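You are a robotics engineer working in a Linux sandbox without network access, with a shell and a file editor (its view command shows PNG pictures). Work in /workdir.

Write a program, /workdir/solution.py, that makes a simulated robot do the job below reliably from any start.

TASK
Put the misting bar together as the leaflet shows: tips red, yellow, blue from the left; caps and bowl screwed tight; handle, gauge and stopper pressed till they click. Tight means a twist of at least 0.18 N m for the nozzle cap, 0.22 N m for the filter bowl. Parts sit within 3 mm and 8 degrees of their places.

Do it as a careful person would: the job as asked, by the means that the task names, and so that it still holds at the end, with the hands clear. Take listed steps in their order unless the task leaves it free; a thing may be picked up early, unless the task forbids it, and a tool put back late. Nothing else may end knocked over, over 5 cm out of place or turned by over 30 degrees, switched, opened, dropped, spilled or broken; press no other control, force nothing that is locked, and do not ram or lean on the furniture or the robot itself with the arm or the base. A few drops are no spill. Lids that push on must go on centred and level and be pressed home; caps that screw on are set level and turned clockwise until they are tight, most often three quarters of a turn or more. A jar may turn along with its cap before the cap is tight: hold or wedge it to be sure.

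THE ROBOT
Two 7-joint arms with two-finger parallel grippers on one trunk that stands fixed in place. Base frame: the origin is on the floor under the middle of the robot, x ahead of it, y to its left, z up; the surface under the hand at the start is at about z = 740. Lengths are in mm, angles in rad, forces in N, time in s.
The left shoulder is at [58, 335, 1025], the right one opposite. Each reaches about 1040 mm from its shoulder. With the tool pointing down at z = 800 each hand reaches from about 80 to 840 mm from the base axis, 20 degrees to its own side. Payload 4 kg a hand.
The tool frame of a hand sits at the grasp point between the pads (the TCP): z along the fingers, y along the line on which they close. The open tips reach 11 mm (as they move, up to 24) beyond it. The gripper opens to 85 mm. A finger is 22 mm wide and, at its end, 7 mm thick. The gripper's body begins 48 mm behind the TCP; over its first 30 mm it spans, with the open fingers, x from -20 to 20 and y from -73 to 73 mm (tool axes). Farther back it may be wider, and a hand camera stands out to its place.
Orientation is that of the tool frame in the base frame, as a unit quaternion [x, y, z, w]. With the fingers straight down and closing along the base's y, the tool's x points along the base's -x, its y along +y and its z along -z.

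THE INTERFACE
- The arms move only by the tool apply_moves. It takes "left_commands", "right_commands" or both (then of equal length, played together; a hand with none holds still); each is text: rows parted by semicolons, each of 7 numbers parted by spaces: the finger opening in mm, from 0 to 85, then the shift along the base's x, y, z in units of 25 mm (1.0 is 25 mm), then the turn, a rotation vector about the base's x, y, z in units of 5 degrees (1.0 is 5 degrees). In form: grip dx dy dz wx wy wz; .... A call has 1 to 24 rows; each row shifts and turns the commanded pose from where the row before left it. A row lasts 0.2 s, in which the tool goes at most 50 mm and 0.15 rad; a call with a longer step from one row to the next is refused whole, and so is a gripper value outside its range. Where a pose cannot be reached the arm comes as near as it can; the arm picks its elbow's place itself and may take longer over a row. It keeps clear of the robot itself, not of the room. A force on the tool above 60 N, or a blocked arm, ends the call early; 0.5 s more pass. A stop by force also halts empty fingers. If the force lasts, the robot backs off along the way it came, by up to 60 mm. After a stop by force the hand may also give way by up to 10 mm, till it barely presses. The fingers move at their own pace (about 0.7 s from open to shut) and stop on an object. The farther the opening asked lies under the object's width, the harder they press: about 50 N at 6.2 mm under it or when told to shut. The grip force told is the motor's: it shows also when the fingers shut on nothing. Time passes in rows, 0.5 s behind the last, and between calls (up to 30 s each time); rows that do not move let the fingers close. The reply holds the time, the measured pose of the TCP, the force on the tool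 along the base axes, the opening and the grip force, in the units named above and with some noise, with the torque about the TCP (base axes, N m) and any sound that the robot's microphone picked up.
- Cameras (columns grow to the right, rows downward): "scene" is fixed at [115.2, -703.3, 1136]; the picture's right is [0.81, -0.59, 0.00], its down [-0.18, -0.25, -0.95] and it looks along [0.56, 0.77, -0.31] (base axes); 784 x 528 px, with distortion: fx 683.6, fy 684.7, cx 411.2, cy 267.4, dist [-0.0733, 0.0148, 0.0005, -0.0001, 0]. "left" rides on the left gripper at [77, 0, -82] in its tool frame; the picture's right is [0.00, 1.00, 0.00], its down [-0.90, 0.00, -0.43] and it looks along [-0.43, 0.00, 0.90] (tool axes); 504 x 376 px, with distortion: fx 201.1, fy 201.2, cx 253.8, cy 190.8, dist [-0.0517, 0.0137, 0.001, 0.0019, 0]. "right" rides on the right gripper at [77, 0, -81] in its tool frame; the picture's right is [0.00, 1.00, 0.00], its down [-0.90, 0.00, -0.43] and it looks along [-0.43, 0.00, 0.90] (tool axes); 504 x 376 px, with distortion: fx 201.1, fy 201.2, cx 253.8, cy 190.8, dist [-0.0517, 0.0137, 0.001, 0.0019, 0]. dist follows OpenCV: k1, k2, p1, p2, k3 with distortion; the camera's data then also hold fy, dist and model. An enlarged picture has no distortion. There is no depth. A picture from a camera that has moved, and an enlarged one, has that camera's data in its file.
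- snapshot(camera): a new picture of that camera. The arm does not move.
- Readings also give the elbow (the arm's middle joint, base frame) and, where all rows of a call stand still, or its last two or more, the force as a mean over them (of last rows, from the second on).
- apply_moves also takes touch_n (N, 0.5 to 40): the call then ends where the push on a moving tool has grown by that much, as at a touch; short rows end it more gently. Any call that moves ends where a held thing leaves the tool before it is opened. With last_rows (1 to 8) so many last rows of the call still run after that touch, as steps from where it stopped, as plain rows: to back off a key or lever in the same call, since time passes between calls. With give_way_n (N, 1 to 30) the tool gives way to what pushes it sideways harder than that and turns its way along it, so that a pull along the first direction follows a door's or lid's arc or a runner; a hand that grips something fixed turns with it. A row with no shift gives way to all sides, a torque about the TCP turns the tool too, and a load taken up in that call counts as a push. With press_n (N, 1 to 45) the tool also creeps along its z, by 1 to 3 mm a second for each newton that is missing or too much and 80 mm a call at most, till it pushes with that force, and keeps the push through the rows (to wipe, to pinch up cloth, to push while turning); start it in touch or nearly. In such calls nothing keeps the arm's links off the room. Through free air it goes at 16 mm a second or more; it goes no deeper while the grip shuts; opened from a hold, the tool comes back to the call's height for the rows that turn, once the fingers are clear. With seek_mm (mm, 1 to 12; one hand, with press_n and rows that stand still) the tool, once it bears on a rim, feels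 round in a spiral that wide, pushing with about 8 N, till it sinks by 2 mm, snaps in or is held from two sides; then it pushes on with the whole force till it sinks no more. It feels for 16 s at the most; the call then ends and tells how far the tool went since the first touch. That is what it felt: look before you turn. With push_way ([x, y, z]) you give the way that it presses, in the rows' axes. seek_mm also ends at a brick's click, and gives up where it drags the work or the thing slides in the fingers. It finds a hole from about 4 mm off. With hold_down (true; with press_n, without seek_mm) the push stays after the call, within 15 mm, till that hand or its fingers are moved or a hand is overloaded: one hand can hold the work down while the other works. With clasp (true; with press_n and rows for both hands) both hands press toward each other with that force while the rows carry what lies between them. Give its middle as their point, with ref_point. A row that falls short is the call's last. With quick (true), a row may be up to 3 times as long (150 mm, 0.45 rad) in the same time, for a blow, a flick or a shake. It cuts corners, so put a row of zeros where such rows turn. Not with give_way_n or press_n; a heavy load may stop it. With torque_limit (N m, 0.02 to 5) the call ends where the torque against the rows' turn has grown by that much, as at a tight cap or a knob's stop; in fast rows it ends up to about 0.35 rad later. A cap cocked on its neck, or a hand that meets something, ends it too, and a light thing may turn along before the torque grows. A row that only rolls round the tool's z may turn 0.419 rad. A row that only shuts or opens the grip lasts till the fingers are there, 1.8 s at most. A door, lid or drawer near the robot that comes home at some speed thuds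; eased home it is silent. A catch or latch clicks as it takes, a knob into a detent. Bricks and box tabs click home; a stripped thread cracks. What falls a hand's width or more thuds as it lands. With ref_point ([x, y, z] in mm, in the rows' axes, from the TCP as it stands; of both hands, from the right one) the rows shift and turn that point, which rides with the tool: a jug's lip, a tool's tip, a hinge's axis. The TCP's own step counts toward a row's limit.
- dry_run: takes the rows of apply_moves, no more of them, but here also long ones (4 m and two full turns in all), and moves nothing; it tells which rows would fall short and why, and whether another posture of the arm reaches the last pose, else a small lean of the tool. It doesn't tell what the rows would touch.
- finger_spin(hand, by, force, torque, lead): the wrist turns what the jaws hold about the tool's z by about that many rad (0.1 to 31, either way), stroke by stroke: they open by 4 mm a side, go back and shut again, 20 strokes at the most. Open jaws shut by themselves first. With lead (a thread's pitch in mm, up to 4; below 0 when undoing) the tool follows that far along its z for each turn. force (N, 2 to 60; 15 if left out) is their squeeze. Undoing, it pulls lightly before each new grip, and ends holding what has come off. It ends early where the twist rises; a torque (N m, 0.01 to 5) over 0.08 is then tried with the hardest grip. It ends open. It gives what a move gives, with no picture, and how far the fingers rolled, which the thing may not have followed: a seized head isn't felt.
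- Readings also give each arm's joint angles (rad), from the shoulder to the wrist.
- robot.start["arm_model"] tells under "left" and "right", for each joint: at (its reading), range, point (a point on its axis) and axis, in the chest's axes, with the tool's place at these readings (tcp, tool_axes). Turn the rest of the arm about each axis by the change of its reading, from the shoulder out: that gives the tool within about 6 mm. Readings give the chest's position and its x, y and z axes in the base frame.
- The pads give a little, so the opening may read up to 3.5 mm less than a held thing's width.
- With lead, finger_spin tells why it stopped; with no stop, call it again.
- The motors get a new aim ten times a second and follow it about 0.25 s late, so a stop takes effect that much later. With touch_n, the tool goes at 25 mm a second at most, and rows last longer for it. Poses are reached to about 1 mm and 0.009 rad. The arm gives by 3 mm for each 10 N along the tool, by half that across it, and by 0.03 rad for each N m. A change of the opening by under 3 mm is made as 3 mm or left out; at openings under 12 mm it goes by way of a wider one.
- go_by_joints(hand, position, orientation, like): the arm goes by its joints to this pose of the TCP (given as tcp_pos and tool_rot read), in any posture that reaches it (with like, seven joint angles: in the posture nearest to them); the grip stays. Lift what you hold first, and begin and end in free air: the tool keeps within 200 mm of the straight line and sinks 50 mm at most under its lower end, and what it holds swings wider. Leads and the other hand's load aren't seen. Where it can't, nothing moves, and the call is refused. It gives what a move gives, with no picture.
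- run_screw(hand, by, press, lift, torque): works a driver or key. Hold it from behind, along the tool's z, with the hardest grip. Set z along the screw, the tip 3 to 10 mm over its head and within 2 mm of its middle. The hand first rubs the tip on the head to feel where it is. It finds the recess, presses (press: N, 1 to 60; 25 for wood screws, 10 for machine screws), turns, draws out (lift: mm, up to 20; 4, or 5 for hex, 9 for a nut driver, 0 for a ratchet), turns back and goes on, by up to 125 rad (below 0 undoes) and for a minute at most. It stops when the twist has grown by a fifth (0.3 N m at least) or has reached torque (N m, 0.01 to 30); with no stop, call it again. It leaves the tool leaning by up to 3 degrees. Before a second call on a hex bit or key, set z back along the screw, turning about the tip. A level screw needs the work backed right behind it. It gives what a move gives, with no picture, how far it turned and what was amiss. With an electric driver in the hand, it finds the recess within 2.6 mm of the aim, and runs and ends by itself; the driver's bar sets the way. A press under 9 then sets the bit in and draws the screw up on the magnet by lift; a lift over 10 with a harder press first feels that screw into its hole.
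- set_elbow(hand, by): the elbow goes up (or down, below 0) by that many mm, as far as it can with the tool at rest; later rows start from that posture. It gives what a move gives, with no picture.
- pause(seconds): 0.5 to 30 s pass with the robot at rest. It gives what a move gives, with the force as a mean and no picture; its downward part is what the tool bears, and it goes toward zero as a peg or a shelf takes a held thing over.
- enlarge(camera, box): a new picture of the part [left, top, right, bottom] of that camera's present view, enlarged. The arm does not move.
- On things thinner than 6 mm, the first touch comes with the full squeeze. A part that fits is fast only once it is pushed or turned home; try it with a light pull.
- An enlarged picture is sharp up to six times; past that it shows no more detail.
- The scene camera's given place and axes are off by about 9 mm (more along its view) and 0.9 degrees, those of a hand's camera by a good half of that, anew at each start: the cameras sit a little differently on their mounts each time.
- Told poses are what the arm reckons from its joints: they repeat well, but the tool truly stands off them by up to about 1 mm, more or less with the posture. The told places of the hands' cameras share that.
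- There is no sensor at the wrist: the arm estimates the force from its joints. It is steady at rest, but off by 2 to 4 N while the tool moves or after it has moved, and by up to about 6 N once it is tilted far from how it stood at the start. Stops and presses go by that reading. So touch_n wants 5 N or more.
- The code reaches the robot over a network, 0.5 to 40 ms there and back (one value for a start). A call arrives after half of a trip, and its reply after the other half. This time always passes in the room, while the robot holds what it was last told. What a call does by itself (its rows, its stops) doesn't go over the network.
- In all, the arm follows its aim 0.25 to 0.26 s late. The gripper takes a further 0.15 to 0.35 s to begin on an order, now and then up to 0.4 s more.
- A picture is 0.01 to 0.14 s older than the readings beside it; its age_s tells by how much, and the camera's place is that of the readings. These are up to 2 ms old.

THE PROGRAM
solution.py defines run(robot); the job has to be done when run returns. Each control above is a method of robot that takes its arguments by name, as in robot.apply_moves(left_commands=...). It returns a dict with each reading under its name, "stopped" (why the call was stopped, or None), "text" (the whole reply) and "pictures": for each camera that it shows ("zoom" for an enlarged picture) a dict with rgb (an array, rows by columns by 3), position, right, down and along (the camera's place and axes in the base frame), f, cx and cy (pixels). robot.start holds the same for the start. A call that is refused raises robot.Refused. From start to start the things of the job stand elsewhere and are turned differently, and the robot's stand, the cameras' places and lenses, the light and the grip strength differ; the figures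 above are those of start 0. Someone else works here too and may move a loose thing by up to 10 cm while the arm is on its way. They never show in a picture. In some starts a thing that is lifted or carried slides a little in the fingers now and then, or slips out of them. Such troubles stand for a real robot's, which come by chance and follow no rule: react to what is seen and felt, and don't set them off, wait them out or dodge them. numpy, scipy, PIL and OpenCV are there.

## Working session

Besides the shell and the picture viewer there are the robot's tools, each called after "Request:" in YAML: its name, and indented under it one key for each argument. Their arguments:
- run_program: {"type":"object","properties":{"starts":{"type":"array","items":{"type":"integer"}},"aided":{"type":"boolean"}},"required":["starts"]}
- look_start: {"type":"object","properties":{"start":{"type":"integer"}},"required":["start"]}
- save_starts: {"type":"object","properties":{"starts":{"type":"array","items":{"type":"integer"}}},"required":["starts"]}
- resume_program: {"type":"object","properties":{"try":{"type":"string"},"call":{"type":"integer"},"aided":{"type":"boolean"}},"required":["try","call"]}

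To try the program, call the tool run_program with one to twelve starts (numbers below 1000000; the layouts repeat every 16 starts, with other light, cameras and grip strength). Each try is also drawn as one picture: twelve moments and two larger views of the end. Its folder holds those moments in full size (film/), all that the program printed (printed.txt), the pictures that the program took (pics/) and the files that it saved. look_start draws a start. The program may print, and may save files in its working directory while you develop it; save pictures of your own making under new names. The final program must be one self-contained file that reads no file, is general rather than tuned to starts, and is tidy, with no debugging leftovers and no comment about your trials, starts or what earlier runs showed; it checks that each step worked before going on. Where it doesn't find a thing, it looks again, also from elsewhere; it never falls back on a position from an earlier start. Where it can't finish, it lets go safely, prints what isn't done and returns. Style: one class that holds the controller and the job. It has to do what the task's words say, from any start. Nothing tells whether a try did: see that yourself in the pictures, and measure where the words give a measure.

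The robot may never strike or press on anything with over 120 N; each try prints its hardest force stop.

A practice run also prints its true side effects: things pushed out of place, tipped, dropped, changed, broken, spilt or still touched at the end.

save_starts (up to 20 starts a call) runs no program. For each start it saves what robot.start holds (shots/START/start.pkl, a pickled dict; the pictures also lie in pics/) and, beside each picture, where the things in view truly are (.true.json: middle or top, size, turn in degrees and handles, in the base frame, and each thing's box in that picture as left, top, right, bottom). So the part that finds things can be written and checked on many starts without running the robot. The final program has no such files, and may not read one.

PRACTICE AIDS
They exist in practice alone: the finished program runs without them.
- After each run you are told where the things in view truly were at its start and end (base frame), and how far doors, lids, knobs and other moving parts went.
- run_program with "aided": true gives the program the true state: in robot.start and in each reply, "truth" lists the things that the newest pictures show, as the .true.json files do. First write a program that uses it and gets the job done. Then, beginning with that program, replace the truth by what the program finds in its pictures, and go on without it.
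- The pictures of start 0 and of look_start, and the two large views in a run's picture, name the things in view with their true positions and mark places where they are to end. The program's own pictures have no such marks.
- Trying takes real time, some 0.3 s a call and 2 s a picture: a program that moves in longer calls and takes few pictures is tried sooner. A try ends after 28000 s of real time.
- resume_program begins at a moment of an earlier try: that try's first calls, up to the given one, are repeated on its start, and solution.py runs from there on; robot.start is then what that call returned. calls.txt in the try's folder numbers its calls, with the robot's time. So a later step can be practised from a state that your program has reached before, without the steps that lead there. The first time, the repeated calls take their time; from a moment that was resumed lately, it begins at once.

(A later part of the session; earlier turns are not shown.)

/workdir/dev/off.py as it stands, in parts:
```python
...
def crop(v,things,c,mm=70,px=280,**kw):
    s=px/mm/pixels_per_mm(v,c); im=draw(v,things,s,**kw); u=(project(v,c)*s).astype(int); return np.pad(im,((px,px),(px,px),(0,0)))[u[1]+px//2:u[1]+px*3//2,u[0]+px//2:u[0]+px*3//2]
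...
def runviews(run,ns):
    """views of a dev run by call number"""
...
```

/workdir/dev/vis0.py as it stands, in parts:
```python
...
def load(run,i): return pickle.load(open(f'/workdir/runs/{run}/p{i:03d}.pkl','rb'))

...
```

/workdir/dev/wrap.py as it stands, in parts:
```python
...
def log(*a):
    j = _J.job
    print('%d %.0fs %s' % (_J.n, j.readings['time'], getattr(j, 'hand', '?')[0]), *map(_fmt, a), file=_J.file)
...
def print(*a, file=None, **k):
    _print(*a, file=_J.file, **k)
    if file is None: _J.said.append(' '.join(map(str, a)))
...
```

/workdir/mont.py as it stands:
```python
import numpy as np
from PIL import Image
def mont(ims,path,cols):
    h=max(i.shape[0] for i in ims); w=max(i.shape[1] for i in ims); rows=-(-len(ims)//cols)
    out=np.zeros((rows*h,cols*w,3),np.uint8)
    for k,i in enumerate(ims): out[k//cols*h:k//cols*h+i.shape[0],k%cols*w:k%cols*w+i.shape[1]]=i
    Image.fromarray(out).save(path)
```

Request:
run_program:
  starts: [6400,6403,6405,6408,6412,6414]
  aided: true

```text
start 6400: the program ran to its end; ended at 2409 s after 2311 calls; force stops 0; side effects: none; picture: runs/029_start6400/film.png
truly, at the start (base frame, mm): nozzle strainer middle [543.0, -130.0, 754.0], turned -3.0 degrees; nozzle strainer middle [856.0, -126.0, 754.0], turned 141.0 degrees; nozzle strainer middle [383.0, -138.0, 754.0], turned -40.0 degrees; red spray tip middle [645.0, -151.0, 752.0], turned -160.0 degrees; yellow spray tip middle [615.0, 6.0, 764.0], turned -42.0 degrees; blue spray tip middle [611.0, -242.0, 752.0], turned -110.0 degrees; sealing ring middle [706.0, 384.0, 776.0], turned -93.0 degrees; filter cartridge middle [441.0, 227.0, 769.0], turned 106.0 degrees; nozzle cap middle [434.0, -225.0, 752.0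], turned 179.0 degrees; nozzle cap middle [667.0, -343.0, 752.0], turned -79.0 degrees; nozzle cap middle [485.0, 52.0, 752.0], turned -56.0 degrees; filter bowl middle [499.0, 581.0, 764.0], turned 80.0 degrees; valve handle middle [786.0, 223.0, 749.0], turned -148.0 degrees; pressure gauge middle [493.0, 350.0, 761.0], turned -75.0 degrees; drain stopper middle [495.0, 272.0, 747.0], turned -161.0 degrees; green spray tip middle [699.0, -103.0, 770.0], turned -88.0 degrees
truly, at the end (base frame, mm): red spray tip middle [589.0, 66.0, 822.0], turned 170.0 degrees; yellow spray tip middle [592.0, -9.0, 822.0], turned -113.0 degrees; blue spray tip middle [594.0, -84.0, 822.0], turned 51.0 degrees; sealing ring middle [493.0, 274.0, 742.0], turned 103.0 degrees; filter cartridge middle [440.0, 229.0, 769.0], turned 104.0 degrees; nozzle cap middle [594.0, -84.0, 810.0], turned 147.0 degrees; nozzle cap middle [589.0, 66.0, 810.0], turned -63.0 degrees; nozzle cap middle [591.0, -9.0, 810.0], turned 44.0 degrees; filter bowl middle [499.0, 581.0, 764.0], turned 80.0 degrees; valve handle middle [584.0, 206.0, 804.0], turned -86.0 degrees; pressure gauge middle [468.0, 175.0, 761.0], turned -93.0 degrees; drain stopper middle [596.0, -145.0, 804.0], turned 18.0 degrees
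44 mishaps; Not done: ring at filter, cartridge at filter, bowl at filter, gauge at gauge

start 6403: the program ran to its end; ended at 2917 s after 2701 calls; force stops 0; side effects: mist bowl on the floor; picture: runs/029_start6403/film.png
truly, at the start (base frame, mm): nozzle strainer middle [489.0, -143.0, 754.0], turned -41.0 degrees; nozzle strainer middle [751.0, -10.0, 754.0], turned -52.0 degrees; nozzle strainer middle [571.0, -329.0, 754.0], turned -48.0 degrees; red spray tip middle [596.0, -268.0, 748.0], turned -163.0 degrees; yellow spray tip middle [719.0, -51.0, 752.0], turned -169.0 degrees; blue spray tip middle [808.0, -315.0, 752.0], turned 54.0 degrees; sealing ring middle [758.0, 280.0, 776.0], turned -92.0 degrees; filter cartridge middle [563.0, 254.0, 769.0], turned 30.0 degrees; nozzle cap middle [846.0, -150.0, 752.0], turned -127.0 degrees; nozzle cap middle [536.0, -246.0, 752.0], turned -161.0 degrees; nozzle cap middle [481.0, 53.0, 752.0], turned -99.0 degrees; filter bowl middle [488.0, 332.0, 764.0], turned 71.0 degrees; valve handle middle [524.0, 164.0, 749.0], turned 58.0 degrees; pressure gauge middle [768.0, 47.0, 761.0], turned 86.0 degrees; drain stopper middle [701.0, 70.0, 747.0], turned 29.0 degrees; green spray tip middle [709.0, -170.0, 770.0], turned -93.0 degrees
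truly, at the end (base frame, mm): red spray tip middle [619.0, -8.0, 822.0], turned 70.0 degrees; yellow spray tip middle [617.0, -84.0, 822.0], turned -165.0 degrees; blue spray tip middle [614.0, -159.0, 822.0], turned -85.0 degrees; sealing ring middle [626.0, 206.0, 798.0], turned -84.0 degrees; filter cartridge middle [626.0, 206.0, 837.0], turned 34.0 degrees; nozzle cap middle [615.0, -159.0, 810.0], turned 33.0 degrees; nozzle cap middle [619.0, -9.0, 810.0], turned 179.0 degrees; nozzle cap middle [617.0, -84.0, 810.0], turned 23.0 degrees; valve handle middle [623.0, 131.0, 804.0], turned -92.0 degrees; pressure gauge middle [521.0, 93.0, 761.0], turned -78.0 degrees; drain stopper middle [613.0, -220.0, 804.0], turned -17.0 degrees
62 mishaps; Not done: bowl at filter, gauge at gauge

start 6405: the program ran to its end; ended at 2764 s after 2443 calls; force stops 0; side effects: none; picture: runs/029_start6405/film.png
truly, at the start (base frame, mm): nozzle strainer middle [828.0, -152.0, 754.0], turned 24.0 degrees; nozzle strainer middle [493.0, 14.0, 754.0], turned -77.0 degrees; nozzle strainer middle [674.0, -273.0, 754.0], turned 127.0 degrees; red spray tip middle [693.0, -197.0, 752.0], turned 124.0 degrees; yellow spray tip middle [682.0, -63.0, 752.0], turned 93.0 degrees; blue spray tip middle [856.0, -215.0, 752.0], turned -146.0 degrees; sealing ring middle [729.0, 277.0, 776.0], turned -106.0 degrees; filter cartridge middle [471.0, 333.0, 769.0], turned 22.0 degrees; nozzle cap middle [771.0, -384.0, 752.0], turned 64.0 degrees; nozzle cap middle [566.0, -348.0, 752.0], turned -146.0 degrees; nozzle cap middle [624.0, -328.0, 752.0], turned 109.0 degrees; filter bowl middle [375.0, 186.0, 764.0], turned -141.0 degrees; valve handle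 middle [553.0, 352.0, 749.0], turned 127.0 degrees; pressure gauge middle [491.0, 136.0, 761.0], turned 152.0 degrees; drain stopper middle [809.0, 62.0, 747.0], turned -129.0 degrees; gauge holder middle [710.0, 211.0, 758.0], turned -106.0 degrees
truly, at the end (base frame, mm): nozzle strainer middle [608.0, -76.0, 802.0], turned 55.0 degrees; red spray tip middle [597.0, -2.0, 822.0], turned 97.0 degrees; yellow spray tip middle [664.0, -98.0, 750.0], turned -125.0 degrees; blue spray tip middle [618.0, -151.0, 822.0], turned -146.0 degrees; filter cartridge middle [568.0, 211.0, 837.0], turned -71.0 degrees; nozzle cap middle [618.0, -151.0, 810.0], turned -9.0 degrees; nozzle cap middle [598.0, -2.0, 810.0], turned -134.0 degrees; nozzle cap middle [608.0, -77.0, 810.0], turned 105.0 degrees; filter bowl middle [568.0, 211.0, 838.0], turned 179.0 degrees; valve handle middle [469.0, -20.0, 748.0], turned -129.0 degrees; pressure gauge middle [438.0, 44.0, 761.0], turned -146.0 degrees; drain stopper middle [626.0, -211.0, 804.0], turned 140.0 degrees
41 mishaps; Not done: handle at valve, gauge at gauge

start 6408: the program ran to its end; ended at 2184 s after 1854 calls; force stops 0; side effects: none; picture: runs/029_start6408/film.png
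truly, at the start (base frame, mm): nozzle strainer middle [487.0, -7.0, 754.0], turned 158.0 degrees; nozzle strainer middle [795.0, -321.0, 754.0], turned -151.0 degrees; nozzle strainer middle [471.0, -58.0, 754.0], turned 88.0 degrees; red spray tip middle [564.0, -290.0, 752.0], turned 76.0 degrees; yellow spray tip middle [620.0, -130.0, 750.0], turned 122.0 degrees; blue spray tip middle [621.0, -363.0, 748.0], turned 145.0 degrees; sealing ring middle [709.0, 287.0, 776.0], turned -92.0 degrees; filter cartridge middle [787.0, 121.0, 769.0], turned -111.0 degrees; nozzle cap middle [679.0, -54.0, 752.0], turned 165.0 degrees; nozzle cap middle [491.0, -442.0, 752.0], turned -3.0 degrees; nozzle cap middle [622.0, -416.0, 752.0], turned -7.0 degrees; filter bowl middle [367.0, 254.0, 764.0], turned 166.0 degrees; valve handle middle [693.0, 66.0, 749.0], turned 135.0 degrees; pressure gauge middle [434.0, 20.0, 761.0], turned -118.0 degrees; drain stopper middle [475.0, 158.0, 747.0], turned -38.0 degrees; gauge holder middle [706.0, 219.0, 758.0], turned -92.0 degrees
truly, at the end (base frame, mm): 
29 mishaps; Not done: strainer at nozzle 3, blue tip at nozzle 3, cap at nozzle 3, ring at filter, cartridge at filter, bowl at filter

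start 6412: the program ran to its end; ended at 1657 s after 1400 calls; force stops 0; side effects: none; picture: runs/029_start6412/film.png
truly, at the start (base frame, mm): nozzle strainer middle [550.0, -239.0, 754.0], turned -137.0 degrees; nozzle strainer middle [376.0, -383.0, 754.0], turned -78.0 degrees; nozzle strainer middle [851.0, -208.0, 754.0], turned -47.0 degrees; red spray tip middle [600.0, -338.0, 752.0], turned -108.0 degrees; yellow spray tip middle [677.0, -71.0, 764.0], turned -37.0 degrees; blue spray tip middle [642.0, -422.0, 752.0], turned -170.0 degrees; sealing ring middle [829.0, 117.0, 776.0], turned -97.0 degrees; filter cartridge middle [748.0, 430.0, 769.0], turned 35.0 degrees; nozzle cap middle [515.0, -495.0, 752.0], turned -154.0 degrees; nozzle cap middle [724.0, -530.0, 752.0], turned 42.0 degrees; nozzle cap middle [428.0, -199.0, 752.0], turned 157.0 degrees; filter bowl middle [832.0, 261.0, 764.0], turned 127.0 degrees; valve handle middle [754.0, 165.0, 749.0], turned -177.0 degrees; pressure gauge middle [501.0, -3.0, 761.0], turned -163.0 degrees; drain stopper middle [526.0, 207.0, 747.0], turned -102.0 degrees; green spray tip middle [707.0, -280.0, 770.0], turned -99.0 degrees
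truly, at the end (base frame, mm): 
30 mishaps; Not done: yellow tip at nozzle 2, cap at nozzle 2, ring at filter, cartridge at filter, bowl at filter

start 6414: the program ran to its end; ended at 2303 s after 2015 calls; force stops 0; side effects: none; picture: runs/029_start6414/film.png
truly, at the start (base frame, mm): nozzle strainer middle [431.0, 94.0, 754.0], turned 159.0 degrees; nozzle strainer middle [500.0, -205.0, 754.0], turned 1.0 degrees; nozzle strainer middle [378.0, 13.0, 754.0], turned -35.0 degrees; red spray tip middle [813.0, -119.0, 748.0], turned 81.0 degrees; yellow spray tip middle [746.0, 41.0, 752.0], turned 14.0 degrees; blue spray tip middle [701.0, -228.0, 752.0], turned 19.0 degrees; sealing ring middle [693.0, 439.0, 776.0], turned -75.0 degrees; filter cartridge middle [644.0, 216.0, 769.0], turned -93.0 degrees; nozzle cap middle [487.0, -153.0, 752.0], turned 51.0 degrees; nozzle cap middle [782.0, -34.0, 752.0], turned 114.0 degrees; nozzle cap middle [691.0, 167.0, 752.0], turned 168.0 degrees; filter bowl middle [431.0, 324.0, 764.0], turned 157.0 degrees; valve handle middle [759.0, 220.0, 749.0], turned 123.0 degrees; pressure gauge middle [667.0, 537.0, 761.0], turned -90.0 degrees; drain stopper middle [598.0, 447.0, 747.0], turned -28.0 degrees; gauge holder middle [711.0, 373.0, 758.0], turned -75.0 degrees
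truly, at the end (base frame, mm): red spray tip middle [559.0, 132.0, 822.0], turned 126.0 degrees; yellow spray tip middle [566.0, 57.0, 822.0], turned -19.0 degrees; blue spray tip middle [572.0, -18.0, 822.0], turned 51.0 degrees; sealing ring middle [540.0, 346.0, 798.0], turned 25.0 degrees; filter cartridge middle [540.0, 346.0, 837.0], turned -159.0 degrees; nozzle cap middle [559.0, 131.0, 810.0], turned 56.0 degrees; nozzle cap middle [565.0, 57.0, 810.0], turned 72.0 degrees; nozzle cap middle [572.0, -18.0, 810.0], turned 148.0 degrees; filter bowl middle [540.0, 345.0, 838.0], turned -52.0 degrees; valve handle middle [547.0, 271.0, 804.0], turned 94.0 degrees; pressure gauge middle [553.0, 204.0, 809.0], turned -82.0 degrees; drain stopper middle [577.0, -79.0, 804.0], turned -93.0 degrees
36 mishaps; The misting bar is complete.
```

```bash
cd /workdir; cat > sum.sh <<'EOF'
for r in runs/$1_*; do echo "== ${r#runs/}"; grep -E "^[a-z ]+ for [a-z 0-9]+: |ROUGH|RAKE|SURVEY" $r/log.txt | sed -E 's/^[0-9]+ [0-9]+s [lr] //; s/RAKE.*/RAKE/' | python3 -c "
import sys,itertools
cur=None;out=[]
for l in sys.stdin:
    l=l.strip()
    if ': ' in l:
        s,m=l.split(': ',1)
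        if s!=cur: cur=s; out.append([s,[]])
        if m!='let fall': out[-1][1].append(m[:46])
    elif out: out[-1][1].append(l)
for s,ms in out:
    if ms: print(' ',s,':',' | '.join(m+('*%d'%n if n>1 else '') for m,n in ((m,len(list(g))) for m,g in itertools.groupby(ms)))[:420])
"; done
EOF
chmod +x sum.sh; ./sum.sh 029
```

```text
== 029_start6400
  strainer for nozzle 1 : the fingers didn't get hold of it
  red tip for nozzle 1 : it has swung in the fingers | the part slipped out of the fingers | the red tip isn't in its place | SURVEY
  blue tip for nozzle 3 : the blue tip isn't in its place | ROUGH
  cap for nozzle 2 : the cap isn't in its place | SURVEY
  cap for nozzle 3 : the cap isn't in its place | SURVEY
  ring for filter : the ring sits askew | ROUGH | the ring sits askew | ROUGH | SURVEY | it isn't to be seen | the ring isn't in its place | SURVEY | the fingers didn't get hold of it | SURVEY | it isn't to be seen | the ring isn't in its place | SURVEY | it isn't to be seen | the ring isn't in its place
  handle for valve : it has swung in the fingers
  gauge for gauge : the gauge isn't in its place | it isn't where it was | SURVEY | it isn't to be seen | the gauge isn't in its place | it isn't where it was | SURVEY | it isn't to be seen | the gauge isn't in its place | it isn't where it was | SURVEY | it isn't to be seen | the gauge isn't in its place | it isn't where it was | SURVEY | it isn't to be seen | the gauge isn't in its place
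  stopper for drain : it lies otherwise than it seemed
== 029_start6403
  strainer for nozzle 2 : the strainer isn't in its place | ROUGH
  strainer for nozzle 3 : the strainer isn't in its place | ROUGH
  red tip for nozzle 1 : the strainer sits askew
  strainer for nozzle 2 : it lies otherwise than it seemed
  yellow tip for nozzle 2 : the red tip sits askew
  red tip for nozzle 1 : the strainer sits askew | ROUGH
  strainer for nozzle 1 : it isn't where it was | the strainer sits askew | ROUGH | the strainer sits askew | ROUGH | it isn't where it was
  blue tip for nozzle 3 : it lies otherwise than it seemed
  cap for nozzle 1 : the cap isn't in its place
  cap for nozzle 2 : the cap isn't in its place | it isn't where it was | it lies otherwise than it seemed | SURVEY
  cap for nozzle 3 : it lies otherwise than it seemed | the cap isn't in its place | it doesn't go in
  ring for filter : it lies otherwise than it seemed
  bowl for filter : SURVEY | it isn't to be seen | the bowl isn't in its place | SURVEY | it isn't to be seen | the bowl isn't in its place | SURVEY | it isn't to be seen | the bowl isn't in its place | SURVEY | it isn't to be seen | the bowl isn't in its place | SURVEY | it isn't to be seen | the bowl isn't in its place | SURVEY | it isn't to be seen | the bowl isn't in its place | SURVEY | it isn't to be seen
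  handle for valve : the handle isn't in its place | SURVEY
  gauge for gauge : the gauge isn't in its place | it isn't where it was | SURVEY | it isn't to be seen | the gauge isn't in its place | it isn't where it was | SURVEY | it isn't to be seen | the gauge isn't in its place | it isn't where it was | SURVEY | it isn't to be seen | the gauge isn't in its place | it isn't where it was | SURVEY | it isn't to be seen | the gauge isn't in its place
  stopper for drain : the stopper isn't in its place
== 029_start6405
  strainer for nozzle 1 : the fingers didn't get hold of it | the strainer isn't in its place
  strainer for nozzle 2 : the strainer isn't in its place
  strainer for nozzle 3 : the strainer isn't in its place
  red tip for nozzle 1 : the red tip isn't in its place | SURVEY | it lies otherwise than it seemed
  blue tip for nozzle 3 : it lies otherwise than it seemed
  cap for nozzle 2 : the cap isn't in its place | SURVEY
  ring for filter : the ring isn't in its place
  cartridge for filter : the cartridge isn't in its place
  bowl for filter : the bowl isn't in its place
  handle for valve : the handle isn't in its place | SURVEY | ROUGH*12
  gauge for gauge : the gauge isn't in its place | SURVEY | it isn't to be seen | the gauge isn't in its place | SURVEY | it isn't to be seen | the gauge isn't in its place | SURVEY | it isn't to be seen | the gauge isn't in its place | SURVEY | it isn't to be seen | the gauge isn't in its place | SURVEY | it isn't to be seen | the gauge isn't in its place | SURVEY | it isn't to be seen | the gauge isn't in its place
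  stopper for drain : the fingers didn't get hold of it
== 029_start6408
  strainer for nozzle 1 : the strainer isn't in its place | the part slipped out of the fingers | the strainer isn't in its place
  strainer for nozzle 2 : the strainer isn't in its place | ROUGH*2
  strainer for nozzle 3 : it isn't where it was | ROUGH*12
  red tip for nozzle 1 : it lies otherwise than it seemed
  cap for nozzle 2 : the cap isn't in its place
  ring for filter : the ring isn't in its place | SURVEY | it isn't to be seen | the ring isn't in its place | SURVEY | it isn't to be seen | the ring isn't in its place | SURVEY | it isn't to be seen | the ring isn't in its place | SURVEY | it isn't to be seen | the ring isn't in its place | SURVEY | it isn't to be seen | the ring isn't in its place
  handle for valve : the handle isn't in its place | SURVEY
== 029_start6412
  strainer for nozzle 3 : the strainer isn't in its place
  yellow tip for nozzle 2 : it isn't where it was*2 | the yellow tip sits askew | it lies otherwise than it seemed*6 | the fingers didn't get hold of it
  blue tip for nozzle 3 : the yellow tip sits askew
  yellow tip for nozzle 2 : the fingers didn't get hold of it | ROUGH
  cap for nozzle 1 : it lies otherwise than it seemed
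  cap for nozzle 3 : the cap isn't in its place
  ring for filter : the ring isn't in its place | RAKE*9
  gauge for gauge : it lies otherwise than it seemed*2 | the arm can't get there
  stopper for drain : ROUGH
== 029_start6414
  strainer for nozzle 1 : it isn't where it was | the strainer isn't in its place
  strainer for nozzle 2 : RAKE*3
  strainer for nozzle 3 : the strainer isn't in its place
  blue tip for nozzle 3 : the blue tip isn't in its place | ROUGH | it isn't where it was | SURVEY
  cap for nozzle 2 : the cap isn't in its place
  cap for nozzle 3 : it isn't where it was*2 | the cap isn't in its place | it has swung in the fingers*2
  ring for filter : the ring isn't in its place
  cartridge for filter : the cartridge isn't in its place
  bowl for filter : the bowl isn't in its place | SURVEY | it isn't where it was | SURVEY | it isn't where it was | the bowl sits askew
  handle for valve : the handle isn't in its place
  gauge for gauge : the gauge isn't in its place | SURVEY | it isn't to be seen | the gauge isn't in its place | SURVEY
```

```bash
cd /workdir && cat show.sh t39.py; for r in 6400 6403 6405; do echo == $r; awk '/STEP gauge/{f=1} f' runs/029_start$r/log.txt | grep -v " way \| sink \|tray\|leaflet" | sed -n 4,22p | cut -c1-210; done
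```

```text
#!/bin/bash
# show.sh run from to width
sed -n "/=== STEP $2/,/=== STEP ${3:-zzz}/p" runs/$1/log.txt | grep -v ' dry \|way .* None' | sed 's/ \+/ /g; s/\[ /[/g; s/failed False 2 //; s/confirm <[^>]*>/confirm/; s/load <[^>]*>/load/; s/seated <[^>]*>/seated/' | cut -c1-${4:-150}
exec(open('dev/off.py').read())
run=sys.argv[1]; ms=[m['n'] for m in pickle.load(open(f'runs/{run}/metas.pkl','rb'))]
ns=[max(m for m in ms if m<=int(a)) for a in sys.argv[2:]]
ims=[cv2.resize(picture(v),None,fx=.7,fy=.7) for v in runviews(run,ns)]
mont(ims,'v/a.png',min(len(ims),3)); print(ns)
== 6400
1715 1821s l LETFALL ([569.1 174.8 897.5] sl0@57 yaw167)
gauge for gauge: let fall
1718 1823s l seated <gauge [587.  139.4 810. ] t0 h2 s0.00> <gauge [586.2 139.7 809.9] t4 h12 s0.33> 1.00 False
1727 1834s l perched <gauge [579.3 143.4 809. ] t11 h-45 s0.32> False
1748 1851s r found nearby [<gauge [632.9 -65.8 760.6] t29 h-1 s0.60>]
gauge for gauge: the gauge isn't in its place
1753 1862s r confirm <gauge [632.9 -65.8 760.6] t29 h-1 s0.60> <gauge [639.4 -64.3 760.9] t28 h-51 s0.32>
gauge for gauge: it isn't where it was
1773 1874s r found nearby []
1773 1874s r SURVEY
1830 1901s l parts [<stopper [495.3 269.6 747.4] t90 h-108 s0.82>
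      <cartridge [440.4 228.8 768.8] t0 h1 s0.82>
      <bowl [500.5 580.7 764.5] t90 h168 s0.78>
      <green tip [ 698.7 -101.7  769.8] t0 h2 s0.77>]
gauge for gauge: it isn't to be seen
1832 1924s l seated <gauge [587.  139.4 810. ] t0 h2 s0.00> <gauge [587.7 138.9 810.4] t2 h-158 s0.30> 1.00 False
1841 1934s l perched <gauge [579.2 144.5 812.6] t12 h-45 s0.32> False
1862 1951s r found nearby [<gauge [632.7 -66.2 761. ] t28 h-1 s0.58>]
gauge for gauge: the gauge isn't in its place
== 6403
2106 2299s l LETFALL ([607.8  95.9 898.2] sl15@-165 yaw13)
gauge for gauge: let fall
2109 2301s l seated <gauge [620.2  64.8 810. ] t0 h-2 s0.00 |err[ 99.2 -28.2  49. ] t180 y-78> <gauge [618.6  67.2 810.6] t6 h-3 s0.07 |err[ 97.6 -25.8  49.6] t180 y-78> 0.65 True
2118 2310s l perched <gauge [612.   72.8 810. ] t0 h-44 s0.31 |err[ 91.  -20.2  49. ] t180 y-78> False
2137 2321s l found nearby [<gauge [ 642.9 -143.1  761.1] t28 h0 s0.64 |err[ 121.9 -236.1    0.1] t180 y-78>]
gauge for gauge: the gauge isn't in its place
2144 2340s r confirm <gauge [ 642.9 -143.1  761.1] t28 h0 s0.64 |err[ 121.9 -236.1    0.1] t180 y-78> <gauge [ 645.3 -138.4  761.1] t31 h-157 s0.24 |err[ 124.3 -231.4    0.1] t180 y-78>
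gauge for gauge: it isn't where it was
2164 2353s r found nearby []
2164 2353s r SURVEY
2221 2383s l parts [<green tip [ 706.8 -171.4  769.9] t0 h-1 s0.74 |err[-1.2 -0.4 -0.1] t0 y-123> <stopper [699.4  70.8 747.2] t90 h-148 s0.71 |err[-1.6  0.8  0.2] t90 y29>]
gauge for gauge: it isn't to be seen
2223 2405s l seated <gauge [620.2  64.8 810. ] t0 h-2 s0.00 |err[ 99.2 -28.2  49. ] t180 y-78> <gauge [620.3  64.4 810.2] t2 h-2 s0.12 |err[ 99.3 -28.6  49.2] t180 y-78> 0.10 True
2232 2415s l perched <gauge [612.3  69.4 808.3] t11 h-49 s0.31 |err[ 91.3 -23.6  47.3] t180 y-78> False
2251 2426s l found nearby [<gauge [ 645.5 -144.6  760. ] t28 h-31 s0.59 |err[ 124.5 -237.6   -1. ] t180 y-78>]
gauge for gauge: the gauge isn't in its place
2258 2445s r confirm <gauge [ 645.5 -144.6  760. ] t28 h-31 s0.59 |err[ 124.5 -237.6   -1. ] t180 y-78> <gauge [ 644.8 -138.1  759.8] t32 h-168 s0.25 |err[ 123.8 -231.1   -1.2] t180 y-78>
gauge for gauge: it isn't where it was
2278 2458s r found nearby []
== 6405
1755 2190s r gripped True 41.20 40.7 19.7 [ 0.6 -1.  -0.1]
1758 2196s r LETFALL ([579.3  63.  898. ] sl0@0 yaw-67)
gauge for gauge: let fall
1761 2198s r seated <gauge [587.5  70.7 810. ] t0 h8 s0.00 |err[149.5  22.7  49. ] t180 y-150> <gauge [588.4  69.4 808.9] t1 h140 s0.32 |err[150.4  21.4  47.9] t180 y-150> 1.00 False
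1770 2206s r perched <gauge [580.5  74.6 819.9] t35 h54 s0.30 |err[142.5  26.6  58.9] t180 y-150> False
1789 2217s r found nearby []
gauge for gauge: the gauge isn't in its place
1790 2223s r SURVEY
1846 2242s l parts [<stopper [808.5  62.  747.7] t90 h-148 s0.86 |err[-0.5  0.   0.7] t90 y-129>
      <green tip [ 720.4 -160.9  774.7] t0 h0 s0.79 |err[-3.6 -1.9  4.7] t0 y-82>
      <handle [468.6 -20.5 748. ] t90 h97 s0.85 |err[-0.4 -0.5 -0. ] t90 y-129>]
gauge for gauge: it isn't to be seen
1848 2259s l seated <gauge [587.5  70.7 810. ] t0 h8 s0.00 |err[149.5  22.7  49. ] t180 y-150> <gauge [588.   69.2 810.8] t6 h7 s0.09 |err[150.   21.2  49.8] t180 y-150> 0.31 True
1857 2269s l perched <gauge [581.4  61.5 809.6] t36 h-36 s0.28 |err[143.4  13.5  48.6] t180 y-150> False
1876 2283s l found nearby []
gauge for gauge: the gauge isn't in its place
1877 2289s l SURVEY
1933 2308s r parts [<stopper [808.1  62.8 747.7] t90 h-127 s0.88 |err[-0.9  0.8  0.7] t90 y-129>
      <green tip [ 723.2 -157.8  770. ] t0 h-0 s0.77 |err[-0.8  1.2 -0. ] t0 y-82>
```

```bash
cd /workdir && sed -n 1,66p src/d_search.py; sed -n 166,204p src/d_search.py; sed -n 14,186p src/c_vision.py
```

```text
# ---------------------------------------------------------------- finding things

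PLAN_X, PLAN_Y = np.arange(200.0, 1130, 3), np.arange(-720.0, 800, 3)
LEANS = (20, 40, 60, 120, 145)
LIKELY = 0.55


def plan_maps(views, colours, level, heights=None):
    """For each colour, how strongly the views show it over each cell of the table, at the heights in level."""
    grid = np.c_[lattice(PLAN_X, PLAN_Y), np.broadcast_to(level, len(PLAN_X) * len(PLAN_Y))]
    total, count = np.zeros((len(colours), len(grid)), np.float32), np.zeros(len(grid), np.float32)
    for view in views:
        shown = visible(view, grid, heights)
        pixels = project(view, grid[shown])
        count[shown] += 1
        for layer, colour in zip(total, colours):
            layer[shown] += lookup(colour_map(view, colour), pixels) / 255
    return dict(zip(colours, (total / np.maximum(count, 1)).reshape(-1, len(PLAN_X), len(PLAN_Y))))


def peaks(plan, size):
    """Places of the patches of about that size in a map, strongest first, leaving out long and broad areas."""
    plan = np.minimum(*(cv2.morphologyEx(plan, cv2.MORPH_TOPHAT, np.ones(line, np.uint8))
                        for line in ((1, 25), (25, 1))))
    plan = cv2.GaussianBlur(plan, (0, 0), size / 9) - cv2.GaussianBlur(plan, (0, 0), size / 3)
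    rows, columns = np.nonzero((plan == grown(plan, 5)) & (plan > 0.025))
    best = np.argsort(-plan[rows, columns])
    return np.c_[PLAN_X[rows[best]], PLAN_Y[columns[best]]]


def flat_shifts(reach, gap):
    side = np.arange(-round(reach / gap), round(reach / gap) + 1) * gap
    return lattice(side, side, [0.0])


def best_views(views, thing, count, heights=None):
    """The views that show the thing best, from different directions."""
    points, centre = placed(thing, thing.shape.few[:40]), middle(thing)
    merits = np.array([visible(view, points, heights).mean() ** 2 * np.sqrt(pixels_per_mm(view, centre))
                       for view in views])
    ways, chosen = np.array([view.eye - centre for view in views]), []
    while len(chosen) < count and merits.max() > 0.1:
        chosen.append(views[merits.argmax()])
        merits = merits * (angle(ways, ways[merits.argmax()]) > 5)
    return chosen


def sweep(things, views, shifts, heights=None):
    """Each of these guesses at its best shift, best first."""
    side, results = round(len(shifts) ** 0.5), []
    for thing in things:
        marks = [agreement(view, thing, shifts, heights) for view in views]
        weights = np.array([shown ** 2 for _, shown in marks])
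        exact = np.array([score for score, _ in marks], np.float32)
        loose = np.array([cv2.dilate(score.reshape(side, side), np.ones((3, 3))).ravel() for score in exact])
        total = weights @ (exact + loose) / (2 * max(weights.sum(), 0.3))
        results.append(make(thing.name, thing.shape, thing.R, thing.t + shifts[total.argmax()]))
        results[-1].score = total.max()
    return sorted(results, key=lambda thing: -thing.score)


def station(bar, name):
    along, shape = STATIONS[name]
    return make(name, shape, bar.R, placed(bar, np.array([0, along, 0])))



def read_dial(gauge, views, spin):
    """Turns a gauge by up to spin so that its x axis points up the dial, and weighs the print into its score."""
    flat = lattice(*[np.arange(-13, 13.1, 0.65)] * 2)
    flat = np.c_[flat, np.full(len(flat), 42.0)][np.linalg.norm(flat, axis=1) < 13]
    turns = yawed(sorted(np.arange(-spin, spin, 2.5), key=abs))
    local = flat @ turns
    radius, bearing = np.linalg.norm(flat[:, :2], axis=1), heading(local)
    arc = np.hypot(radius - 10.35, np.maximum(np.abs(bearing + 8) - 38, 0) / 5.5) - 1
    needle = radius * np.sin(np.radians(np.minimum(np.abs(wrapped(bearing - 135)), 90))) - 0.2
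    ink = np.clip(0.5 - np.minimum(np.minimum(arc, needle), radius - 2) / 2, 0, 1)
    matches = []
    for view, offset in zip(views, gauge.offsets):
        points = placed(gauge, flat) + offset
        if angle(gauge.R[:, 2], view.eye - points[0]) < 65 and visible(view, points[::20]).mean() > 0.85:
            grey = lookup(view.soft, project(view, points)).sum(1, float)
            matches.append(unit(ink - ink.mean(1, keepdims=True)) @ unit(grey.mean() - grey))
    match = np.mean(matches, 0) if matches else np.array([gauge.score - 0.1])
    gauge.R = gauge.R @ turns[match.argmax()]
    gauge.score = min(0.45 * gauge.score + 0.62 * match.max(), 1)


def fit_part(guess, views, heights, doubt, reaches=(2.5, 1.8, 1.2, 1, 1), spin=180):
    part = refine(guess, views, doubt, reaches, heights)
    if part.name == "gauge":
        read_dial(part, views, spin)
    return part


def identify(name, spot, views, heights, tilts):
    """The pose in which a part of this kind near a spot explains the views best, or None.

    At one of its rests a part keeps its tilt and stays on its support; at other tilts it leans freely.
    """
    model, levels = KINDS[name], levels_near(heights, spot)
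    views = best_views(views, resting(name, np.eye(3), spot, max(levels, default=TABLE)), 3, heights)
    if not (levels and views and tilts):
        return None
    free = tilts[0] not in model.rests

def in_frame(view, pixels):
    x, y = pixels[..., 0], pixels[..., 1]
    return (x > 3) & (y > 3) & (x < view.soft.shape[1] - 4) & (y < view.soft.shape[0] - 4)


def lookup(image, pixels, *layer):
    index = (pixels + 0.5).astype(np.int32)
    return image[(index[..., 1].clip(0, image.shape[0] - 1), index[..., 0].clip(0, image.shape[1] - 1), *layer)]


def visible(view, points, heights=None):
    """Whether the points are in the picture, clear of the gripper and of what the height map holds."""
    shown = in_frame(view, project(view, points))
    points, tool = points[shown], view.tool
    clear = ~blocked((view.eye - tool.t) @ tool.R, (points - tool.t) @ tool.R, view.blockers)
    if heights is not None:
        path = points[:, None] + unit(view.eye - points)[:, None] * SIGHT_STEPS
        clear &= (path[..., 2] > heights[cells(path)] - 1).all(1)
    shown[shown] = clear
    return shown


def edge_normals(view, points, directions):
    return unit((project(view, points + 0.1 * directions) - project(view, points))[..., ::-1] * [1, -1])


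def edge_maps(view):
    """For eight directions, how clearly an edge runs across that direction (0 to 255), at about a pixel a mm."""
    if view.edges is None:
        small = cv2.resize(view.soft, None, fx=view.shrink, fy=view.shrink, interpolation=cv2.INTER_AREA)
        gx, gy = (cv2.Sobel(small, cv2.CV_32F, *order, scale=1 / 1600) for order in ((1, 0), (0, 1)))
        xx, xy, yy = (gx * gx).sum(2), (gx * gy).sum(2), (gy * gy).sum(2)
        power = [np.sqrt(np.abs(np.cos(a) ** 2 * xx + np.sin(2 * a) * xy + np.sin(a) ** 2 * yy))
                 for a in np.arange(8) * np.pi / 8]
        clear = [cv2.GaussianBlur(np.clip(power[k] - power[k - 4], 0, 6), (0, 0), 0.8) for k in range(8)]
        view.edges = (np.stack(clear, -1) * 42).astype(np.uint8)
    return view.edges


def nearest_edges(view, pixels, normals, reach):
    """Offset along each normal to the most likely edge within reach, and that edge's strength."""
    offsets = np.arange(-round(reach) - 2, round(reach) + 3.0)
    profile = 0
    for side in (-1.5, 0, 1.5):
        grid = (pixels + side * normals[:, ::-1] * [1, -1])[:, None] + normals[:, None] * offsets[:, None]
        profile = profile + cv2.remap(view.soft, grid.astype(np.float32), None, cv2.INTER_LINEAR,
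                                      borderMode=cv2.BORDER_REPLICATE) / 600
    slope = np.linalg.norm(profile[:, 2:] - profile[:, :-2], axis=2) / 2
    before, here, after = slope[:, :-2], slope[:, 1:-1], slope[:, 2:]
    merit = ((here >= before) & (here > after) & (here > 1.5)) * np.sqrt(np.minimum(here, 40))
    merit = merit * np.exp(-(offsets[2:-2] / (0.8 * reach)) ** 2)
    best = np.arange(len(pixels)), merit.argmax(1)
    a, b, c = before[best], here[best], after[best]
    found = merit[best] > 0
    return found * (offsets[2:-2][best[1]] + 0.5 * (a - c) / np.minimum(a - 2 * b + c, -1e-6)), found * b


def colour_map(view, colour):
    """How well each pixel shows a colour, from 0 to 255."""
    if colour not in view.colours:
        hue, saturation, value, shade = cv2.split(view.tones)
        level = np.arange(256, dtype=np.float32)
        match = np.clip((level - 45) / 45, 0, 1)[saturation]
        match *= np.clip((level - 8) / 12, 0, 1)[cv2.multiply(saturation, value, scale=1 / 255)]
        if colour == "dark":
            match = np.clip((205 - level) / 70, 0, 1)[shade] * (1 - match)
        elif colour == "pale":
            match = np.clip((level - 50) / 60, 0, 1)[shade] * (1 - match)
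        elif colour == "green line":
            ratio = view.soft[..., 1].astype(np.float32) / view.soft[..., 0]
            lines = cv2.morphologyEx(ratio, cv2.MORPH_TOPHAT, np.ones((int(7 / view.shrink) | 1,) * 2, np.uint8))
            match = np.clip((lines - 0.02) / 0.06, 0, 1)
        else:
            match *= np.exp(-(wrapped(level * 360 / 256 - HUES[colour][0]) / HUES[colour][1]) ** 4)[hue]
        view.colours[colour] = (255 * match).astype(np.uint8)
    return view.colours[colour]


def agreement(view, thing, shifts, heights=None, sharp=False):
    """How well the picture shows the thing at each shift of its place, and how much of it is in sight.

    Edges count where the outline says they are; a colour must fill the thing and end at its silhouette.
    """
    shape, centre = thing.shape, shifts.mean(0)
    eye = (view.eye - thing.t - centre) @ thing.R
    rows = outline(shape, eye, 400 if sharp else 70)
    samples = [rows[:, :3]] + ([showing_tint(shape, eye), halo(shape, thinned(rows, 60), eye)] if shape.colour else [])
    points = placed(thing, np.concatenate(samples))
    role = np.repeat(np.arange(len(samples)), [len(sample) for sample in samples])
    shown = visible(view, points + centre, heights)
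    edge = shown & (role == 0)
    if edge.sum() < 8:
        return np.zeros(len(shifts)), 0.0

    def pixels(chosen):
        return project(view, points[chosen] + shifts[:, None])

    normals = edge_normals(view, points[edge] + centre, rows[edge[:len(rows)], 3:6] @ thing.R.T)
    if sharp:
        slack = max(1.2, 0.5 * pixels_per_mm(view, thing.t))
        offset, strength = nearest_edges(view, pixels(edge)[0], normals, 2 * slack)
        score = np.mean(np.minimum(strength / 5, 1) * np.exp(-(offset / slack) ** 2), keepdims=True)
    else:
        direction = np.round(heading(normals) / 22.5).astype(int) % 8
        where = pixels(edge)
        score = (lookup(edge_maps(view), (where + 0.5) * view.shrink - 0.5, direction) * in_frame(view, where))
        score = score.mean(1) / 255
    if shape.colour:
        filled, spilt = (lookup(colour_map(view, shape.colour), pixels(chosen)).sum(1) / (255 * max(chosen.sum(), 1))
                         for chosen in (shown & (role == 1), shown & (role == 2)))
        score = 0.6 * score + 0.4 * (score * filled if shape.colour == "pale" else filled * (1 - spilt))
    return score, edge.sum() / len(rows)


def refine(thing, views, doubt, reaches, heights=None):
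    """Moves a thing so that its outline falls on the edges of the views; returns it with its score.

    doubt is the covariance of its shift and turn. Each view may disagree with the others by its own slack,
    and by 1 % in apparent size.
    """
    shape, size = thing.shape, 6 + 3 * len(views)
    prior = np.zeros((size, size))
    prior[:6, :6] = np.linalg.inv(doubt)
    for k, view in enumerate(views):
        way = middle(thing) - view.eye
        ray = np.outer(unit(way), unit(way))
        prior[6 + 3 * k:9 + 3 * k, 6 + 3 * k:9 + 3 * k] = (np.eye(3) - ray) / view.slack ** 2 + ray / (way @ way * 1e-4)
    state = np.zeros(size)

    def moved():
        R = turn(state[3:6]) @ thing.R
        return Record(**{**vars(thing), "R": R, "t": middle(thing) + state[:3] - R @ shape.middle})

    for reach in reaches:
        now, matches = moved(), []
        for k, view in enumerate(views):
            own = slice(6 + 3 * k, 9 + 3 * k)
            rows = outline(shape, (view.eye - now.t - state[own]) @ now.R, 400)
            rows = rows[visible(view, placed(now, rows[:, :3]) + state[own], heights)]
            if len(rows) >= 8:
                points = placed(now, rows[:, :3]) + state[own]
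                pixels, normals = project(view, points), edge_normals(view, points, rows[:, 3:6] @ now.R.T)
                span = max(2.0, reach * pixels_per_mm(view, now.t))
                offset, strength = nearest_edges(view, pixels, normals, span)
                slopes = np.stack([((project(view, points + e) - pixels) * normals).sum(1) * 100
                                   for e in np.eye(3) / 100], 1)
                jacobian = np.zeros((len(rows), size))
                jacobian[:, :3] = jacobian[:, own] = slopes
                jacobian[:, 3:6] = np.cross(points - middle(now), slopes)
                matches.append((jacobian, offset, np.minimum(strength / 12, 1) / 3, 0 * offset + 0.35 * span))
        if not matches:
            break
        jacobian, offset, trust, scale = (np.concatenate(column) for column in zip(*matches))
        step = np.zeros(size)
        for _ in range(4):
            weighted = jacobian.T * (trust / (1 + ((offset - jacobian @ step) / scale) ** 2))
            step = np.linalg.solve(weighted @ jacobian + prior, weighted @ offset - prior @ state)
        state += step
    result = moved()
    result.offsets = state[6:].reshape(-1, 3)
    marks = [agreement(view, result, offset[None], heights, sharp=True) for view, offset in zip(views, result.offsets)]
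    weights = np.array([shown ** 2 for _, shown in marks])
    result.evidence = weights.sum()
    result.score = weights @ [score[0] for score, _ in marks] / max(weights.sum(), 0.1)
    return result


def spread(shift, swing):
    """Covariance of a pose from its standard deviations in mm and degrees."""
    return np.diag(np.r_[np.ones(3) * shift, np.radians(np.ones(3) * swing)] ** 2)
```

```bash
cd /workdir && cat > t45.py <<'EOF'
# crops of the views that show a point: run:from:to:x,y,z[:mm] ...
exec(open('dev/off.py').read())
ims=[]
for a in sys.argv[1:]:
    run,lo,hi,p,*mm=a.split(':'); p=np.array(eval(p),float); ms=[m for m in pickle.load(open(f'runs/{run}/metas.pkl','rb')) if int(lo)<=m['n']<=int(hi)]; good=[]
    for m in ms:
        d=m['pic']; q=p-d['position']; z=q@d['along']; u=d['cx']+d['f']*(q@d['right'])/z; v=d['cy']+d['f']*(q@d['down'])/z
        if z>0 and 40<u<460 and 40<v<340: good.append((-d['f']/z,m['n'],tuple(np.round(d['position']))))
    seen=set(); ns=[]
    for _,n,e in sorted(good):
        if e not in seen: seen.add(e); ns.append(n)
    ns=ns[:4]; print(run,ns)
    row=[crop(v,[],p,int(mm[0]) if mm else 100,240) for v in runviews(run,ns)]
    ims+=row+[np.zeros((240,240,3),np.uint8)]*(4-len(row))
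mont(ims,'v/a.png',4)
EOF
python3 t45.py 029_start6400:1715:1830:468,175,761 029_start6403:2106:2221:521,93,761 029_start6405:1758:1846:438,48,761; grep -n "LETFALL" -A14 runs/029_start6414/log.txt | awk '/gauge for gauge: let/{f=1} f' | grep "gauge" | cut -c1-200 | head -8;  grep "parts \[\|<gauge" runs/029_start6414/log.txt | tail -n 12 | cut -c1-200
```

```text
029_start6400 [1747, 1733, 1807, 1801]
029_start6403 [2133, 2127, 2198, 2220]
029_start6405 [1785, 1776, 1845, 1817]
598-gauge for gauge: let fall
599-1709 1985s l seated <gauge [552.7 204.1 810. ] t0 h5 s0.00 |err[180.7 -95.9  55. ] t55 y-72> <gauge [551.6 204.  810. ] t1 h-43 s0.31 |err[179.6 -96.   55. ] t55 y-72> 1.00 False
602-1719 1999s l perched <gauge [557.6 199.8 819.6] t36 h-160 s0.29 |err[ 185.6 -100.2   64.6] t55 y-72> False
606-gauge for gauge: the gauge isn't in its place
1709 1985s l seated <gauge [552.7 204.1 810. ] t0 h5 s0.00 |err[180.7 -95.9  55. ] t55 y-72> <gauge [551.6 204.  810. ] t1 h-43 s0.31 |err[179.6 -96.   55. ] t55 y-72> 1.00 False
1719 1999s l perched <gauge [557.6 199.8 819.6] t36 h-160 s0.29 |err[ 185.6 -100.2   64.6] t55 y-72> False
1795 2034s r parts [<stopper [598.2 447.3 747.3] t90 h153 s0.85 |err[0.2 0.3 0.3] t90 y-28> <green tip [661.6   5.5 769.9] t0 h1 s0.76 |err[ 0.6  0.5 -0.1] t0 y-88>]
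1797 2050s r seated <gauge [552.7 204.1 810. ] t0 h5 s0.00 |err[180.7 -95.9  55. ] t55 y-72> <gauge [552.9 203.7 809.4] t4 h-58 s0.18 |err[180.9 -96.3  54.4] t55 y-72> 0.74 False
1805 2058s r perched <gauge [544.6 196.3 808.6] t14 h2 s0.26 |err[ 172.6 -103.7   53.6] t55 y-72> False
1881 2095s l parts [<stopper [598.3 447.5 747.3] t90 h-27 s0.75 |err[0.3 0.5 0.3] t90 y-28>
      <gauge [372.4 299.8 755.3] t56 h44 s0.88 |err[ 0.4 -0.2  0.3] t55 y-72>]
1887 2118s r confirm <gauge [372.4 299.8 755.3] t56 h44 s0.88 |err[ 0.4 -0.2  0.3] t55 y-72> <gauge [373.4 299.  755.3] t55 h44 s0.99 |err[ 1.4 -1.   0.3] t55 y-72>
1893 2127s r load <gauge [553.2 203.6 870.7] t0 h5 s0.00 |err[ 1.2 -1.4  1.7] t1 y-87> <gauge [553.7 203.6 870.6] t0 h2 s0.85 |err[ 1.7 -1.4  1.6] t1 y-87> shift [-0.2  0.5 -0.1] turn [-1.7 -0.2  1.9]
1899 2134s r seated <gauge [552.7 204.1 810. ] t0 h5 s0.00 |err[0.7 0.1 0. ] t0 y-82> <gauge [555.2 203.9 811. ] t7 h7 s0.89 |err[ 3.2 -0.1  1. ] t0 y-82> 1.00 False
1916 2162s r perched <gauge [552.9 203.  810.5] t1 h7 s0.94 |err[ 0.9 -1.   0.5] t0 y-82> True
1930 2184s l seated <gauge [552.7 204.1 810. ] t0 h5 s0.00 |err[-0.3  0.1  1. ] t0 y-82> <gauge [552.5 204.7 809.9] t0 h7 s0.95 |err[-0.5  0.7  0.9] t0 y-82> 1.00 True
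```

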